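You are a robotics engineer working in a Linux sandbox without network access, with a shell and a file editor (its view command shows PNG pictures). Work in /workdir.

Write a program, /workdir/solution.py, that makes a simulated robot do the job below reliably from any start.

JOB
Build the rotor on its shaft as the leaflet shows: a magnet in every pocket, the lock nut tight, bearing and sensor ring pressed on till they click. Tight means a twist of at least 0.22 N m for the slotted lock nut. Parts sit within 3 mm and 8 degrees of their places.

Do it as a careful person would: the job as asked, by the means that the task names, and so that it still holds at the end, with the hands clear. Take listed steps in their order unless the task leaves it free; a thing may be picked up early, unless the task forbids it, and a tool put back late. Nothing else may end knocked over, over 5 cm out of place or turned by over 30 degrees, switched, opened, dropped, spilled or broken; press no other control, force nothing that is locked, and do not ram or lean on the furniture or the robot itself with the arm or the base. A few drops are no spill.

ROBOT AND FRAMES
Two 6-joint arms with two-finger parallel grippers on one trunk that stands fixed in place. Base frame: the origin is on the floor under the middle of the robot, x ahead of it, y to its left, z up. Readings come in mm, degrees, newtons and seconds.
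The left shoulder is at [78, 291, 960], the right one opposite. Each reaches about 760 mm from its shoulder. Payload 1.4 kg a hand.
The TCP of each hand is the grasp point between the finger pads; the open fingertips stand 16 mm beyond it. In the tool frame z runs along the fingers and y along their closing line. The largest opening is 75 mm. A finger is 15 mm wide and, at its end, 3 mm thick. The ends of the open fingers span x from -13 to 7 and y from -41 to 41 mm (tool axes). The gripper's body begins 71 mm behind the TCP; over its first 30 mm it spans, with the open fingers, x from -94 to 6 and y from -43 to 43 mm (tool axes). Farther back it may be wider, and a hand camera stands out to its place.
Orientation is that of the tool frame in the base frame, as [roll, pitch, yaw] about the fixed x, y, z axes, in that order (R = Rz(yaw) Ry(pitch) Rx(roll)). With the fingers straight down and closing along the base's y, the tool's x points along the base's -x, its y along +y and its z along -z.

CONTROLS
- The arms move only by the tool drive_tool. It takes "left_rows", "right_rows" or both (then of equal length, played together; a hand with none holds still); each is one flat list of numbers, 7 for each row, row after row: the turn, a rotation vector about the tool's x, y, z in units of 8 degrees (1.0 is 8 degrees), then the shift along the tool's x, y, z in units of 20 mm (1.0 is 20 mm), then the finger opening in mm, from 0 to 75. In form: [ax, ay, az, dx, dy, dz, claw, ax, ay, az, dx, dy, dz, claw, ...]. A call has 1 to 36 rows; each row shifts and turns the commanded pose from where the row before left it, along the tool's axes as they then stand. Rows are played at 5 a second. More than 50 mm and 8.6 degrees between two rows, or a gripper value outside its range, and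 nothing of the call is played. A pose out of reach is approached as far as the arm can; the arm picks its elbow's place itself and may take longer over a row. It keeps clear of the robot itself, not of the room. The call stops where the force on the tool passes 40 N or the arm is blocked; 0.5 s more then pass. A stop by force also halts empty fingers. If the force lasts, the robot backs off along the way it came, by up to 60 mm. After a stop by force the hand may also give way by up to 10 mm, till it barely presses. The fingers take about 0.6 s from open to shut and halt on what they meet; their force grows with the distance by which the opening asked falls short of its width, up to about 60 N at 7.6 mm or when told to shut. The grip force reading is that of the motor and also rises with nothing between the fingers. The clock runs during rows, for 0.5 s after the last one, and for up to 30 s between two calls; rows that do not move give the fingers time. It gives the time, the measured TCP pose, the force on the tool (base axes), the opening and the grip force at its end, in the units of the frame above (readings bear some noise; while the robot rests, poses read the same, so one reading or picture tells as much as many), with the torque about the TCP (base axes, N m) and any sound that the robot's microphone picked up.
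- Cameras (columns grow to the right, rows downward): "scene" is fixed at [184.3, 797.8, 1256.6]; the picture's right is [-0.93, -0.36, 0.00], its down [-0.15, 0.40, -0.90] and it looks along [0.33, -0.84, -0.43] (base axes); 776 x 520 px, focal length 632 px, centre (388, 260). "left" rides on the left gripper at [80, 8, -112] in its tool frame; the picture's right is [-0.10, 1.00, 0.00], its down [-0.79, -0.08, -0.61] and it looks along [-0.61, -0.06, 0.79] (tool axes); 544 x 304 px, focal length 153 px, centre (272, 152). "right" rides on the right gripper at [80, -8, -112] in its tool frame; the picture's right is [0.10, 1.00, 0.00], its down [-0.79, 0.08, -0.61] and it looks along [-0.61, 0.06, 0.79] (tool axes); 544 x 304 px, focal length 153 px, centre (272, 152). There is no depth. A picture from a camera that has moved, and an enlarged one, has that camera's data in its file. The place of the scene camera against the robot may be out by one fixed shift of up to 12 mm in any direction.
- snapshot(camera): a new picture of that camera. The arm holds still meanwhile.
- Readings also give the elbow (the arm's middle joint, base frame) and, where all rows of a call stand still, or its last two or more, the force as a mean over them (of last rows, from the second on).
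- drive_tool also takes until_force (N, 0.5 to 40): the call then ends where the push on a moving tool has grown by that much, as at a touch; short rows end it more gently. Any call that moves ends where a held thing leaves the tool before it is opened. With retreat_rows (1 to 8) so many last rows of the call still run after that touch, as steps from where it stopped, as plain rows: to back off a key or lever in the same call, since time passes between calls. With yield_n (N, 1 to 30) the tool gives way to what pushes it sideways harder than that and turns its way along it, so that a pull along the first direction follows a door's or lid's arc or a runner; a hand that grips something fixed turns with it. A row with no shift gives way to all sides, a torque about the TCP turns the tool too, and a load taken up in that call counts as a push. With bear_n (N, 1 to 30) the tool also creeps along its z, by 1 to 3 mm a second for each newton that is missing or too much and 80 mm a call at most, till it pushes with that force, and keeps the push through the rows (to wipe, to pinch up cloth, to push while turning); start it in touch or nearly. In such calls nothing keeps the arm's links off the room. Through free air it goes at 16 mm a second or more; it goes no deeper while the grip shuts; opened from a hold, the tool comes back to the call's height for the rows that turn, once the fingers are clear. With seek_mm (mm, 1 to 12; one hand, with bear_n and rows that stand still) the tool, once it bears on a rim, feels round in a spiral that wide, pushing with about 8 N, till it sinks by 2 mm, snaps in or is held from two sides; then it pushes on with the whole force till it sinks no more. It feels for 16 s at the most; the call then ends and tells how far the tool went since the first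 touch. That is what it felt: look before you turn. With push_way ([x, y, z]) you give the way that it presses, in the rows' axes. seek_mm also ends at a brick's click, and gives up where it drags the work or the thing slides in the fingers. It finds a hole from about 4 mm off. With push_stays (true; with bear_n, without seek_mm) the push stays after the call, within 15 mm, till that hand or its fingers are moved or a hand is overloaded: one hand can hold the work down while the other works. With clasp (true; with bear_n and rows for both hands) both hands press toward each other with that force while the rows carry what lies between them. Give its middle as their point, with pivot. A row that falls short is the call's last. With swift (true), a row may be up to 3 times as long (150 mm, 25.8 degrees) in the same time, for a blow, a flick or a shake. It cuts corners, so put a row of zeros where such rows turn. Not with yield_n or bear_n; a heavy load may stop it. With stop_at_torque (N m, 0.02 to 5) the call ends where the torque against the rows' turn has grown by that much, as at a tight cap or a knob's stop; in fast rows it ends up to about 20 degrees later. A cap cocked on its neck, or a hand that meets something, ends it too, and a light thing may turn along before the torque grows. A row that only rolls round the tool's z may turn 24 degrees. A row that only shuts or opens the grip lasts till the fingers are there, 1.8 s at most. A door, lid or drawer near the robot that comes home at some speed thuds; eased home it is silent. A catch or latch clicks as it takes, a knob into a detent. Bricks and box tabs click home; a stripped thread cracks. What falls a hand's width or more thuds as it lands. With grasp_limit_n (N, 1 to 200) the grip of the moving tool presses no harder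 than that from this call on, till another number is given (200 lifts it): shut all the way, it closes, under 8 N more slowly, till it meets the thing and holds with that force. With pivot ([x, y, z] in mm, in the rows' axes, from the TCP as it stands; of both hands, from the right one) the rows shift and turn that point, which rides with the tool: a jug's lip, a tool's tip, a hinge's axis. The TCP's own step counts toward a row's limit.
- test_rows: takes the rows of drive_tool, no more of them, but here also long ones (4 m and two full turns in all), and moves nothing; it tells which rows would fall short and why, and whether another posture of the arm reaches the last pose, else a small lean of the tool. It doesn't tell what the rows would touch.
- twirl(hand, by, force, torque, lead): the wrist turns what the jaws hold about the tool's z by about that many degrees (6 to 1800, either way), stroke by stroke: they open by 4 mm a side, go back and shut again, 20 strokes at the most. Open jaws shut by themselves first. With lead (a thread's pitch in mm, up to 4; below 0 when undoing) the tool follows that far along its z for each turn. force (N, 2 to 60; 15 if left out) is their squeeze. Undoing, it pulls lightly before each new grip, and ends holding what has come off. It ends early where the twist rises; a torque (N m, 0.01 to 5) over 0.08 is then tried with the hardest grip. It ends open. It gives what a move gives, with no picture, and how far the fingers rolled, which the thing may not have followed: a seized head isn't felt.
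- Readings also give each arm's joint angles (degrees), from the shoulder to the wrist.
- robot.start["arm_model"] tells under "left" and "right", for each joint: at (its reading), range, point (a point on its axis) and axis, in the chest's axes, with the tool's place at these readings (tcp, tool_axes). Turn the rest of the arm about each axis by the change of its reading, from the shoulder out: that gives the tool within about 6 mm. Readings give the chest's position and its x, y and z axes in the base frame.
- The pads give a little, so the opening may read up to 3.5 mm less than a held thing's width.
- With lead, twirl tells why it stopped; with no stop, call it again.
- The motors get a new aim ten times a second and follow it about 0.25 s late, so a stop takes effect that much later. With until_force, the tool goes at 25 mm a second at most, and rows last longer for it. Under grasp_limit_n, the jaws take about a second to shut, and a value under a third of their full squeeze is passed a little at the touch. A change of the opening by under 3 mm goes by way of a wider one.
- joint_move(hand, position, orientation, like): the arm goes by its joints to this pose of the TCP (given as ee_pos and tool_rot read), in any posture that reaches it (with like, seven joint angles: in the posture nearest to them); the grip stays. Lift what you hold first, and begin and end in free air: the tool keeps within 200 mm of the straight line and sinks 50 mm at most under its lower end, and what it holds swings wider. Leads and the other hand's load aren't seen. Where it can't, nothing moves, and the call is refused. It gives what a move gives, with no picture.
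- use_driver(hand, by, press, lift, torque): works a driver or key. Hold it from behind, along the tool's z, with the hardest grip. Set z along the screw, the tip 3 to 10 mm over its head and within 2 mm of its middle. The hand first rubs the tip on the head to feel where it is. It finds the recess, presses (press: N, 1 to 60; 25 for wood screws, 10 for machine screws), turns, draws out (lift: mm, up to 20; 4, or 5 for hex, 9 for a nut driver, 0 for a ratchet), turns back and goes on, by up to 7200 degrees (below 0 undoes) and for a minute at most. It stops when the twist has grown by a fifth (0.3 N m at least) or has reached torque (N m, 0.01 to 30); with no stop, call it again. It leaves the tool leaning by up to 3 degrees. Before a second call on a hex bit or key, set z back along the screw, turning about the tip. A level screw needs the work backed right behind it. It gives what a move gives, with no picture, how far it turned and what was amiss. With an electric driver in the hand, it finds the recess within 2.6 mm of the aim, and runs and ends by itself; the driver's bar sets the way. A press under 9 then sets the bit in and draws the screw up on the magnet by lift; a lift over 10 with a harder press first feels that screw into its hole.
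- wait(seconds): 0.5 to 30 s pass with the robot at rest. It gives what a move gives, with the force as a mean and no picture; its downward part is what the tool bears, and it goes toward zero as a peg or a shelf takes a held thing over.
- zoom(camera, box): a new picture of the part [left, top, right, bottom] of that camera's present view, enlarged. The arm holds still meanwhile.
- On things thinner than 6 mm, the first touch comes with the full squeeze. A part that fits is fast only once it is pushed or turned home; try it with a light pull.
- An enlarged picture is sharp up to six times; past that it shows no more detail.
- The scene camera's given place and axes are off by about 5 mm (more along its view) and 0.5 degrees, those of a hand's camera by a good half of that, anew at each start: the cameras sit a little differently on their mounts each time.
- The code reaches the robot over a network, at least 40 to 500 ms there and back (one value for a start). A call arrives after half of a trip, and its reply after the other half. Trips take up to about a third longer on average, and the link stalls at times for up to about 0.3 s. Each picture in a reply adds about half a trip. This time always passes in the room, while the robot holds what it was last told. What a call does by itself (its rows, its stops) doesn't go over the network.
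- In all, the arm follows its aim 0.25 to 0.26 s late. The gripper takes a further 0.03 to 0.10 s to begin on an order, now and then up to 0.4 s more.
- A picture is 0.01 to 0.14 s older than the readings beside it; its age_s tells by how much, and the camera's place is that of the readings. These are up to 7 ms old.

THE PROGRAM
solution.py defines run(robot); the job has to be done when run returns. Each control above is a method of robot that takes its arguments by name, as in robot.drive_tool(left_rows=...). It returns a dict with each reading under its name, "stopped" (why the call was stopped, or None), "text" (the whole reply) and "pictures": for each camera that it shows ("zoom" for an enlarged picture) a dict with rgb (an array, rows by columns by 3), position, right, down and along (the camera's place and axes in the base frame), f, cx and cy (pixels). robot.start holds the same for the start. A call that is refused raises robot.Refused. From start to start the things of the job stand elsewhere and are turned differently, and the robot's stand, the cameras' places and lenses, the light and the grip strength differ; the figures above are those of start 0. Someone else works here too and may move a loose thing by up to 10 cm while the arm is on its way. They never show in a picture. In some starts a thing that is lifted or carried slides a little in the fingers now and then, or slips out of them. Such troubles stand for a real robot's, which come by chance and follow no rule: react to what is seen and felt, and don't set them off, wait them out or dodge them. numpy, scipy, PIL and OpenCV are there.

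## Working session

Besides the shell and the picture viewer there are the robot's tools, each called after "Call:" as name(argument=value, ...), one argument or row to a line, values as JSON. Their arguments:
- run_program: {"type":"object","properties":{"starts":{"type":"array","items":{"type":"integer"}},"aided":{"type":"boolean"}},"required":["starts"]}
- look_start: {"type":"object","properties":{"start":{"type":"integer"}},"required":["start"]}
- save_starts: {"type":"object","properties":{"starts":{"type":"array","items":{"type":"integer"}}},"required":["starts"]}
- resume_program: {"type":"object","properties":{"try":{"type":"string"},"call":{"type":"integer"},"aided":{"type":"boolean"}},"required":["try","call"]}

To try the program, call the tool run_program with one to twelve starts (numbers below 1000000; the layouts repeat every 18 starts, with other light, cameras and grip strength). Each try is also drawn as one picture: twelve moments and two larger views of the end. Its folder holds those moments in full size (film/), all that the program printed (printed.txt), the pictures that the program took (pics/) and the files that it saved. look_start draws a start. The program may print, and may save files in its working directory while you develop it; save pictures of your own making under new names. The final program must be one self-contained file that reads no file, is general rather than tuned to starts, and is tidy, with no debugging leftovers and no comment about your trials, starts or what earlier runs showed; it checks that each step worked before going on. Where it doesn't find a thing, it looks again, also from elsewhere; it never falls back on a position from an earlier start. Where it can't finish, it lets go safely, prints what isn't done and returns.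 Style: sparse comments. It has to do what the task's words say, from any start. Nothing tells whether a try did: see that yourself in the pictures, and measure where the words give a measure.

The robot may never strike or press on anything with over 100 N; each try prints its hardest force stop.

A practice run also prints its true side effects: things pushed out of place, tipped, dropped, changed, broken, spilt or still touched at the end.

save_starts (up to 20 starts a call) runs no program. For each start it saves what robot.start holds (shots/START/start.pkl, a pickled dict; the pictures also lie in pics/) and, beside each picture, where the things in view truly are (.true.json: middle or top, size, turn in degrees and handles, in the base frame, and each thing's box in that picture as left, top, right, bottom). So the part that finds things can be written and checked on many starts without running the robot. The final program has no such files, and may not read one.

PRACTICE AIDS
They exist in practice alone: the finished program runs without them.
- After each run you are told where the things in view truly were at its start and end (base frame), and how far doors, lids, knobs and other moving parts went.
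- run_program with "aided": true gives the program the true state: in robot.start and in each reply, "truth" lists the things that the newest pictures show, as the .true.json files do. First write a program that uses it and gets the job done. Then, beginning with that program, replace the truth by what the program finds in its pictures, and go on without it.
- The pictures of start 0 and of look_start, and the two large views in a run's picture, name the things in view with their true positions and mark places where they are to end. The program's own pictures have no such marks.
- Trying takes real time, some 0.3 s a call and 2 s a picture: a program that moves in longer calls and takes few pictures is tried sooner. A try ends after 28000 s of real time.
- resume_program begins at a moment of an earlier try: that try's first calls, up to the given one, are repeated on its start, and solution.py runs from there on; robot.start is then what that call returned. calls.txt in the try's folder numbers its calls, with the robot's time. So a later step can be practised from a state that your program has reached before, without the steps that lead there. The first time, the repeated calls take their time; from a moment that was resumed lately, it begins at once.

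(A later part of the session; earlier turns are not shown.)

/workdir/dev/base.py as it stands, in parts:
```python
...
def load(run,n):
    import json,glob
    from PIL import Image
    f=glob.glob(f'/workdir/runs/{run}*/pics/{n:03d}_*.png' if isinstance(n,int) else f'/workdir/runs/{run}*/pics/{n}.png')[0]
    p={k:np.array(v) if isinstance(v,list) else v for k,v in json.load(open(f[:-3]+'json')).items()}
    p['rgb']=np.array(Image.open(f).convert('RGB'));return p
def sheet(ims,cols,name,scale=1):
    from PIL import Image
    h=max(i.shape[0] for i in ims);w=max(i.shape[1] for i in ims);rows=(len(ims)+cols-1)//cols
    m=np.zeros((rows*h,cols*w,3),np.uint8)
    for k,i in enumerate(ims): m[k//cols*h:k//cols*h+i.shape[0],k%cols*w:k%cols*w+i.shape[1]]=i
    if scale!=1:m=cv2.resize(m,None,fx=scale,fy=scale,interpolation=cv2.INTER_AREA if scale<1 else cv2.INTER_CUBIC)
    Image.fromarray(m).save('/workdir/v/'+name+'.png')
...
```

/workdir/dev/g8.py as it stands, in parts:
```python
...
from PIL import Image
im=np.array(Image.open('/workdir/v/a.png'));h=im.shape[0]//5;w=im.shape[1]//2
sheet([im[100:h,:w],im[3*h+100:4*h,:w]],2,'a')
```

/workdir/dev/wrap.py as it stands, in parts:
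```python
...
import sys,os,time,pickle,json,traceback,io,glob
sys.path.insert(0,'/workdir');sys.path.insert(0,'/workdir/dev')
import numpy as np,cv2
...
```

```bash
cd /workdir && cat runs/010_start0/log.txt | cut -c1-170 | awk 'NR<40 || NR>62'; python3 -c "
import pickle
c=pickle.load(open('runs/010_start0/calls.pkl','rb'))
print([(x[1][0],len(list(x[2].values())[0])//7 if x[1][0]=='d' else 0,round(x[4],1)) for x in c[:30]]);print(c[8][3]['text'])"
```

```text
[6]   fit fixture 0.84 355 [ 12.7  -28.88  -9.18   0.47   0.01  -0.4 ]
[8]   mv l dq [-59.7  11.8   1.6   1.8  -0.1  -0.6] err [ 0.1   0.79 -0.22  0.46 -0.74 -0.48] mm [-1.1  -1.   -1.73]
[9]   fit HandShape 0.91 140 [-4.25 -1.15  1.45  0.32 -0.25 -0.08]
[11]   fit fixture 0.83 323 [-21.98 -37.54  -6.36  -1.12   1.03  -7.56]
[11]   fit fixture 0.83 323 [ 0.   -0.01 -0.   -0.    0.   -0.01]
[12]   mv l dq [ -5.9  20.4 -17.2 -12.9  13.1  55.4] err [ 0.1  -0.15  0.45 -0.23  0.1  -0.17] mm [-0.38  1.47 -1.04]
[13]   fit fixture 0.81 370 [ -6.14 -13.12  -2.76   0.76   0.93  -6.97]
[13]   fit fixture 0.81 370 [-0.    0.01  0.01  0.02  0.01  0.02]
[14]   mv l dq [ -4.6   7.7 -13.1  11.9  12.5  30.1] err [-0.02 -0.03 -0.17  0.02 -0.1   0.16] mm [ 0.34 -0.78  0.91]
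[15]   fit fixture 0.79 344 [-1.87  3.    0.45  0.34  1.69 -1.27]
[15]   fit fixture 0.79 344 [ 0.  0. -0.  0. -0.  0.]
[16]   mv l dq [ 10.3 -27.1  47.7 -58.6 -24.9 -85. ] err [-0.2   0.06  0.26  0.28  0.09 -0.13] mm [-2.56  0.03 -2.65]
[17]   fit fixture 0.83 354 [ 2.63  3.7   0.65  0.29 -0.39  0.43]
[17]   fit fixture 0.83 354 [-0.01  0.01  0.01  0.01  0.01 -0.01]
[18]   mv l dq [ 10.1  25.1 -44.8  54.8 -24.7 -78.8] err [-0.09  0.11 -0.32  0.12  0.29 -0.07] mm [0.82 0.04 0.54]
[19]   fit fixture 0.83 348 [ 0.51 -0.58 -0.07 -0.33  0.04  0.12]
[19]   fit fixture 0.83 348 [-0. -0. -0. -0.  0. -0.]
[20]   mv l dq [-6.  -8.1 14.6 -9.6 18.1 40.6] err [ 0.02  0.42 -0.09  0.28  0.09  0.18] mm [-0.73  0.59 -2.01]
[21]   fit fixture 0.83 346 [-0.16 -1.01  0.59 -0.3   0.07 -0.25]
[21]   fit fixture 0.83 346 [-0.  0.  0.  0.  0.  0.]
[22]   mv l dq [ -6.8  -9.9  22.9 -10.5   7.7  56.1] err [ 0.04 -0.27  0.46 -0.22 -0.    0.19] mm [-1.07  0.62 -0.6 ]
[23]   fit fixture 0.85 267 [ 1.47 -1.91  1.03  0.01 -0.21  0.11]
[23]   fit fixture 0.85 267 [ 0. -0. -0.  0. -0. -0.]
[25]   mv l dq [ 63.  -21.3 -11.5  21.6  -1.5 -18.1] err [ 0.21  0.2  -0.02 -0.44 -0.21 -0.38] mm [ 1.46  1.67 -0.45]
[26]   mv r dq [ 78.7  40.3 -32.9   8.7   0.8  -1.1] err [-0.03  0.4  -0.9   0.71  1.14 -0.07] mm [-1.85  2.57  1.5 ]
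[27]   fit HandShape 0.94 140 [-3.53  1.42  6.   -0.33 -0.27 -0.04]
[29]   fit fixture 0.85 308 [ -3.77 -10.63  -7.55  -0.65   1.04  -0.5 ]
[29]   fit fixture 0.85 308 [-0.01 -0.01  0.01 -0.    0.01  0.01]
[30]   mv r dq [ -6.2  19.9 -24.5  -4.1  11.3  55.4] err [ 0.08 -0.38  0.07  0.08 -0.32 -0.08] mm [-0.28 -0.56  2.71]
[31]   fit fixture 0.86 344 [ 1.03  1.5   0.53  0.19 -0.07 -0.45]
[31]   fit fixture 0.86 344 [-0.  0. -0. -0.  0. -0.]
[32]   mv r dq [  6.1 -20.6  45.2 -56.3 -12.1 -55.2] err [-0.19  0.46  0.29  0.28  0.03  0.03] mm [-0.58 -2.89 -6.43]
[33]   fit fixture 0.83 345 [-0.47  2.11  1.19  0.38  0.15 -0.41]
[33]   fit fixture 0.83 345 [ 0. -0. -0. -0. -0. -0.]
[34]   mv r dq [ 18.6  11.  -31.   58.6 -25.1 -88.3] err [ 0.09 -0.22  0.25  0.1   0.34  0.13] mm [-2.15 -0.45  0.27]
[35]   fit fixture 0.87 314 [0.78 4.46 3.15 0.26 0.01 0.41]
[35]   fit fixture 0.87 314 [ 0. -0. -0.  0. -0. -0.]
[36]   mv r dq [-15.    9.5 -13.1  -3.7  18.5  50. ] err [-0.07  0.25 -0.77  0.29 -0.   -0.1 ] mm [1.25 0.64 1.38]
[37]   fit fixture 0.83 373 [ 0.32 -0.24  0.28 -0.13 -0.05 -0.12]
[65]   mv l dq [ 18.5 -24.8  16.   -7.9   1.4   5.2] err [-0.05 -0.07 -0.32  0.15  0.09 -0.02] mm [0.13 0.18 1.68]
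[66]   mv r dq [ 17.7  25.  -16.4   9.4   1.1  -3.5] err [-0.06 -0.22  0.49  0.22  0.02 -0.  ] mm [-2.82  0.62 -0.57]
[68]   fit nut 0.52 175 [ -3.42  -5.24   4.05  -0.31   0.65 -29.72]
[69]   fit nut 0.29 61 [ 19.95  14.04  -0.7   -0.27  -1.68 -22.24]
[70]   fit nut 0.28 172 [ -3.5   11.49  -2.76  -0.79   2.5  -23.96]
[72]   fit nut 0.15 172 [ 0.39 -0.25 -2.7  -0.58 -1.93 32.79]
[73]   mv r dq [-17.4 -24.5  16.   -9.4  -0.3   3.2] err [ 0.37 -0.11 -0.37  0.14 -0.37 -0.27] mm [0.69 0.34 2.09]
[74]   mv l dq [-68.3  49.3 -47.7   0.7   4.3  13.9] err [-0.06  0.12 -0.62  1.08  0.11  0.28] mm [-2.23  1.04  1.67]
[76]   mv l dq [ 68.4 -49.3  48.6  -1.9  -4.5 -14.2] err [ 0.04 -0.43  0.49 -0.2   0.03  0.07] mm [-1.12 -0.58 -0.64]
[77]   mv r dq [ 67.1  49.4 -48.    2.1  -5.1 -22.2] err [-0.01 -0.51  0.57  0.02  0.26 -0.13] mm [-2.19 -0.51  1.14]
[80]   fit nut 0.15 172 [ 0.71 -3.75 -4.47 -0.64 -2.12 24.58]
[81]   mv r dq [-67.4 -48.8  47.8  -2.3   5.2  22.6] err [ 0.36 -0.4  -0.05  0.31 -0.35 -0.16] mm [-1.15  1.45  1.59]
[82]   mv l dq [-30.5  32.2 -15.5 -10.2 -12.9 -57.4] err [-0.14 -0.22  0.28 -0.02  0.29  0.04] mm [-1.14 -0.14  0.09]
[84]   mv l dq [ 30.6 -31.5  14.7  10.4  12.6  57.3] err [-0.31 -0.14 -0.01 -0.3   0.2   0.32] mm [ 1.44 -0.08  0.73]
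[85]   mv r dq [ 29.4  32.1 -15.2  -9.4  11.8  48.7] err [-0.11 -0.06  0.62 -0.86  0.02  0.2 ] mm [ 0.98 -0.84 -2.35]
[87]   fit nut 0.63 128 [  3.85  10.43  -1.87  -0.48   0.15 -25.34]
[87] fixture [475.46 102.  ] -89.3
[87] tray [319.83 243.76] -18.0
[87] tray [425.78 -35.9 ] 5.9
[87] stack [508.64 293.83] 83.1
[87] disc [582.69  90.98] -93.2
[87] bearing [580.38 164.45] -0.0
[87] stack [ 426.52 -227.28] -91.2
[87] disc [ 298.67 -159.22] 86.8
[87] ring [ 345.51 -312.31] 0.0
[87] nut [569.85 148.43] -25.3
[87] leaflet [644. 192.] 4.0
[87] [ 0.32 -1.67  0.2   0.57  1.45  8.44  0.    0.11 -0.01  0.07 -0.03 -0.   -1.15 -0.05  0.14  0.02 -0.02 -0.02] [ 0.28 -1.87 -3.79  0.28  0.18  0.24] {1: array([0.57, 
[87] [ 0.49 -0.98 -0.11 -0.34 -0.18  0.22  0.    0.07 -0.01 -0.01 -0.01 -0.   -0.53  0.25  0.14  0.08 -0.24 -0.03] [-0.4   1.55 -6.96  0.3  -0.26 -0.15] {1: array([0.42, 
[87] CHECKPOINT  real 145
[88] (304, 544, 3)
[('j', 0, 1.0), ('w', 0, 0.8), ('j', 0, 0.7), ('w', 0, 0.8), ('s', 0, 1.8), ('z', 0, 1.3), ('d', 3, 1.0), ('d', 15, 2.4), ('z', 0, 1.1), ('s', 0, 0.6), ('z', 0, 0.5), ('d', 13, 2.2), ('z', 0, 0.8), ('d', 9, 1.7), ('z', 0, 1.1), ('d', 18, 2.8), ('z', 0, 0.8), ('d', 17, 2.7), ('z', 0, 0.8), ('d', 11, 2.0), ('z', 0, 1.1), ('d', 13, 2.2), ('z', 0, 0.8), ('d', 3, 1.0), ('d', 15, 2.7), ('d', 19, 2.5), ('z', 0, 1.2), ('s', 0, 1.1), ('z', 0, 0.6), ('d', 13, 2.4)]
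3.00 times; it has an f, cx and cy of its own
```

```bash
cd /workdir && cat > dev/sh.py <<'EOF'
import sys,glob,cv2,numpy as np,os
sys.path.insert(0,'/workdir/dev')
import base
# usage: sh.py run cols scale n1 n2 ...  (fit overlay if there, else raw picture; prefix r for raw)
run,cols,scale=sys.argv[1],int(sys.argv[2]),float(sys.argv[3]);ims=[]
if os.path.exists('/workdir/v/a.png'):os.remove('/workdir/v/a.png')
d=glob.glob(f'/workdir/runs/{run}*')[0]
for n in sys.argv[4:]:
    f=f'{d}/fit/{n}.jpg'
    if os.path.exists(f): im=cv2.imread(f)[...,::-1]
    else: im=cv2.imread(glob.glob(f'{d}/pics/{int(n.lstrip("r")):03d}_*.png')[0])[...,::-1]
    im=cv2.resize(im,(int(1088*scale),int(1088*scale*im.shape[0]/im.shape[1])),interpolation=cv2.INTER_AREA if im.shape[1]>1088*scale else cv2.INTER_CUBIC)
    cv2.putText(im,n,(4,16),0,.55,(255,255,0),2);ims.append(im)
base.sheet(ims,cols,'a')
EOF
sed -n 40,62p runs/010_start0/log.txt | grep fit | cut -c1-100; python3 dev/sh.py 010 3 .5 46 47 52 68 r67 87
```

```text
[37]   fit fixture 0.83 373 [-0.  0.  0.  0. -0. -0.]
[39]   fit fixture 0.91 242 [ 0.52  1.13  0.85  0.12 -0.17 -0.08]
[39]   fit fixture 0.91 242 [-0. -0.  0.  0.  0. -0.]
[43]   fit tray 0.74 150 [  1.83  -2.24  -5.48   0.51   0.17 -17.95]
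[44]   fit tray 0.71 150 [ 3.78 -3.9   6.75 -1.31  0.27  5.94]
[45]   fit stack 0.93 295 [ 4.64 -8.17 -7.36  0.35 -0.42 83.06]
[46]   fit stack 0.07 295 [  4.74  15.35   0.07   1.13   0.64 -35.03]
[47]   fit stack 0.13 235 [ -1.55   3.68  -2.47   0.74   0.14 -24.7 ]
[48]   fit stack 0.18 295 [ -4.2   -3.94  -4.75  -1.9   -0.76 134.85]
[49]   fit disc 0.96 137 [  8.69 -15.02  -9.28   0.47   0.35 -93.23]
[50]   fit bearing 0.75 169 [  6.38 -11.55  -9.25   0.14  -0.35  -0.  ]
[51]   fit nut 0.15 172 [ 1.77  2.53 -0.34 -0.76 -1.48 29.16]
[54]   fit stack 0.86 295 [  2.52  -9.28  -3.41  -0.28   0.31 -91.19]
[55]   fit disc 0.89 137 [ 0.67 -3.22 -1.17 -0.02  0.32 86.84]
[56]   fit ring 0.84 151 [  3.51 -18.31  -9.88   0.83   0.71   0.  ]
[61]   fit nut 0.15 172 [ 0.12 -0.58 -3.62 -1.2  -2.74 25.19]
```

View /workdir/v/a.png

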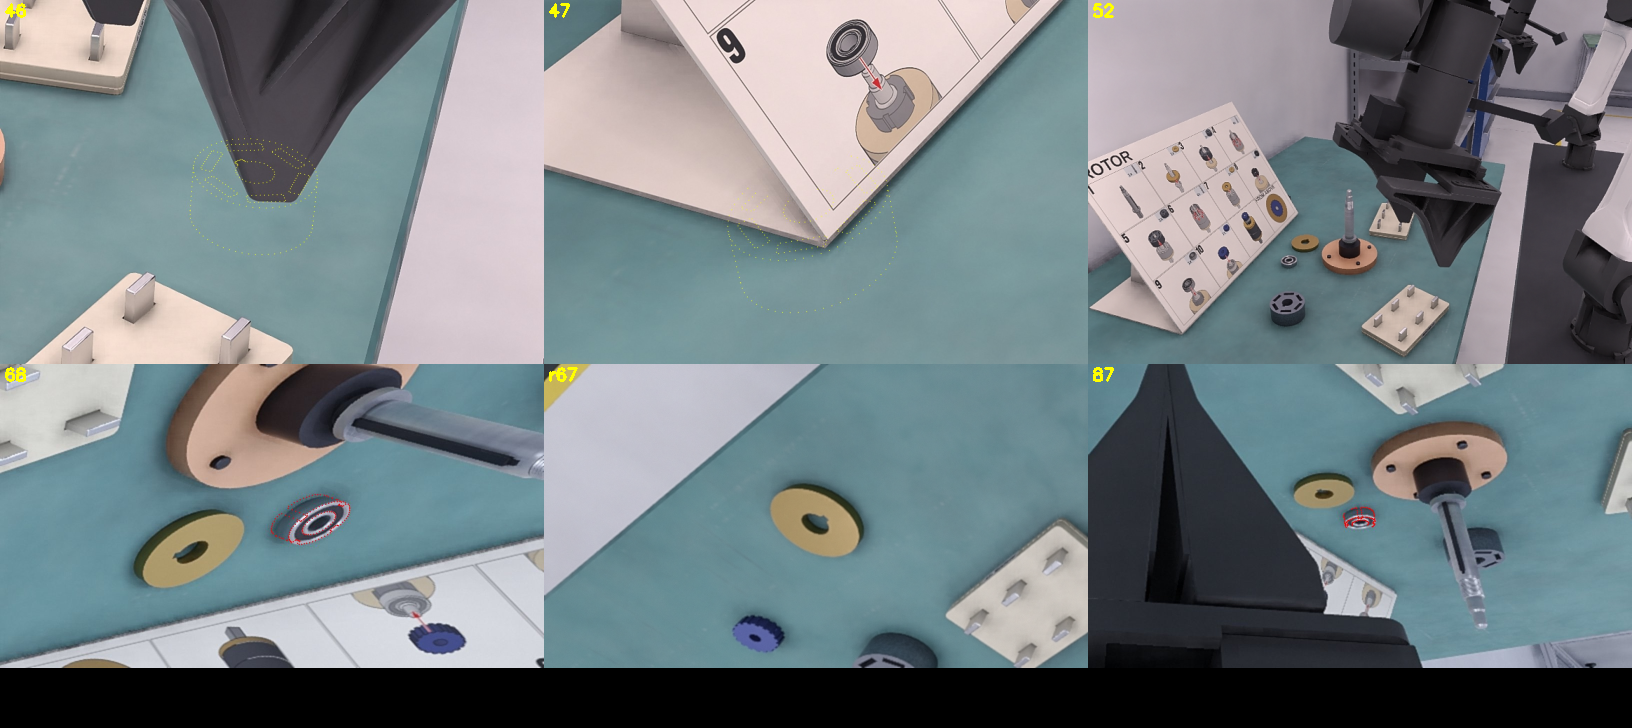

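```bash
cd /workdir && cat > dev/pics.py <<'EOF'
import glob,pickle,os,cv2,numpy as np
def rundir(run): return glob.glob(f'/workdir/runs/{run}*')[0]
def calls(run): return pickle.load(open(rundir(run)+'/calls.pkl','rb'))
def raw(run,n):
    c=[x[0] for x in calls(run) if x[1] in('zoom','snapshot')]
    fs=[f for f in sorted(glob.glob(rundir(run)+'/pics/*.png'),key=lambda f:int(os.path.basename(f).split('_')[0])) if not os.path.basename(f).startswith('000')]
    return cv2.imread(fs[len(fs)-len(c)+c.index(n)])[...,::-1]
EOF
sed -i 's/^import base/import base,pics/; s/else: im=cv2.imread(glob.*/else: im=pics.raw(run,int(n.lstrip("r")))/' dev/sh.py; ls runs/010_start0/pics | tr '\n' ' '; python3 -c "
import sys;sys.path.insert(0,'dev')
import pics
print([(c[0],c[1][0],c[2]['camera'][0]) for c in pics.calls('010') if c[1] in('zoom','snapshot')])"; python3 dev/sh.py 010 3 .5 r58 r60 r67 r78 r86 43
```

```text
000_left.json 000_left.png 000_right.json 000_right.png 000_scene.json 000_scene.png 006_scene.json 006_scene.png 007_zoom.json 007_zoom.png 011_zoom.json 011_zoom.png 012_left.json 012_left.png 013_zoom.json 013_zoom.png 015_zoom.json 015_zoom.png 018_zoom.json 018_zoom.png 020_zoom.json 020_zoom.png 023_zoom.json 023_zoom.png 026_zoom.json 026_zoom.png 028_zoom.json 028_zoom.png 034_zoom.json 034_zoom.png 035_right.json 035_right.png 036_zoom.json 036_zoom.png 038_zoom.json 038_zoom.png 041_zoom.json 041_zoom.png 043_zoom.json 043_zoom.png 046_zoom.json 046_zoom.png 049_zoom.json 049_zoom.png 052_scene.json 052_scene.png 053_scene.json 053_scene.png 054_zoom.json 054_zoom.png 055_zoom.json 055_zoom.png 056_zoom.json 056_zoom.png 057_zoom.json 057_zoom.png 058_zoom.json 058_zoom.png 059_zoom.json 059_zoom.png 060_zoom.json 060_zoom.png 061_zoom.json 061_zoom.png 062_zoom.json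 062_zoom.png 065_left.json 065_left.png 066_zoom.json 066_zoom.png 067_zoom.json 067_zoom.png 068_zoom.json 068_zoom.png 072_right.json 072_right.png 073_scene.json 073_scene.png 074_zoom.json 074_zoom.png 078_left.json 078_left.png 081_right.json 081_right.png 082_zoom.json 082_zoom.png 084_zoom.json 084_zoom.png 085_zoom.json 085_zoom.png 086_scene.json 086_scene.png 087_zoom.json 087_zoom.png 091_left.json 091_left.png 095_right.json 095_right.png 096_scene.json 096_scene.png 097_zoom.json 097_zoom.png 101_left.json 101_left.png 105_right.json 105_right.png 106_zoom.json 106_zoom.png 107_zoom.json 107_zoom.png [(5, 's', 's'), (6, 'z', 's'), (9, 'z', 'l'), (10, 's', 'l'), (11, 'z', 'l'), (13, 'z', 'l'), (15, 'z', 'l'), (17, 'z', 'l'), (19, 'z', 'l'), (21, 'z', 'l'), (23, 'z', 'l'), (27, 'z', 'r'), (28, 's', 'r'), (29, 'z', 'r'), (31, 'z', 'r'), (33, 'z', 'r'), (35, 'z', 'r'), (37, 'z', 'r'), (39, 'z', 'r'), (41, 's', 's'), (42, 's', 's'), (43, 'z', 's'), (44, 'z', 's'), (45, 'z', 's'), (46, 'z', 's'), (47, 'z', 's'), (48, 'z', 's'), (49, 'z', 's'), (50, 'z', 's'), (51, 'z', 's'), (53, 's', 'l'), (54, 'z', 'l'), (55, 'z', 'l'), (56, 'z', 'l'), (59, 's', 'r'), (60, 's', 's'), (61, 'z', 's'), (64, 's', 'l'), (67, 's', 'r'), (68, 'z', 'r'), (69, 'z', 'r'), (70, 'z', 'r'), (71, 's', 's'), (72, 'z', 's'), (75, 's', 'l'), (78, 's', 'r'), (79, 's', 's'), (80, 'z', 's'), (83, 's', 'l'), (86, 's', 'r'), (87, 'z', 'r'), (88, 'z', 'l')]Traceback (most recent call last):
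  File "/workdir/dev/sh.py", line 11, in <module>
    else: im=pics.raw(run,int(n.lstrip("r")))
             ~~~~~~~~^^^^^^^^^^^^^^^^^^^^^^^^
  File "/workdir/dev/pics.py", line 7, in raw
    return cv2.imread(fs[len(fs)-len(c)+c.index(n)])[...,::-1]
                                        ~~~~~~~^^^
ValueError: 58 is not in list
```

View /workdir/v/a.png

```text
The path /workdir/v/a.png does not exist. Please provide a valid path.
```

```bash
cd /workdir && tail -3 runs/010_start0/calls.txt; python3 dev/sh.py 010 3 .5 r59 r67 r78 r86 43 70
```

```text
86 140.2 s snapshot
87 140.4 s zoom
88 140.7 s zoom
```

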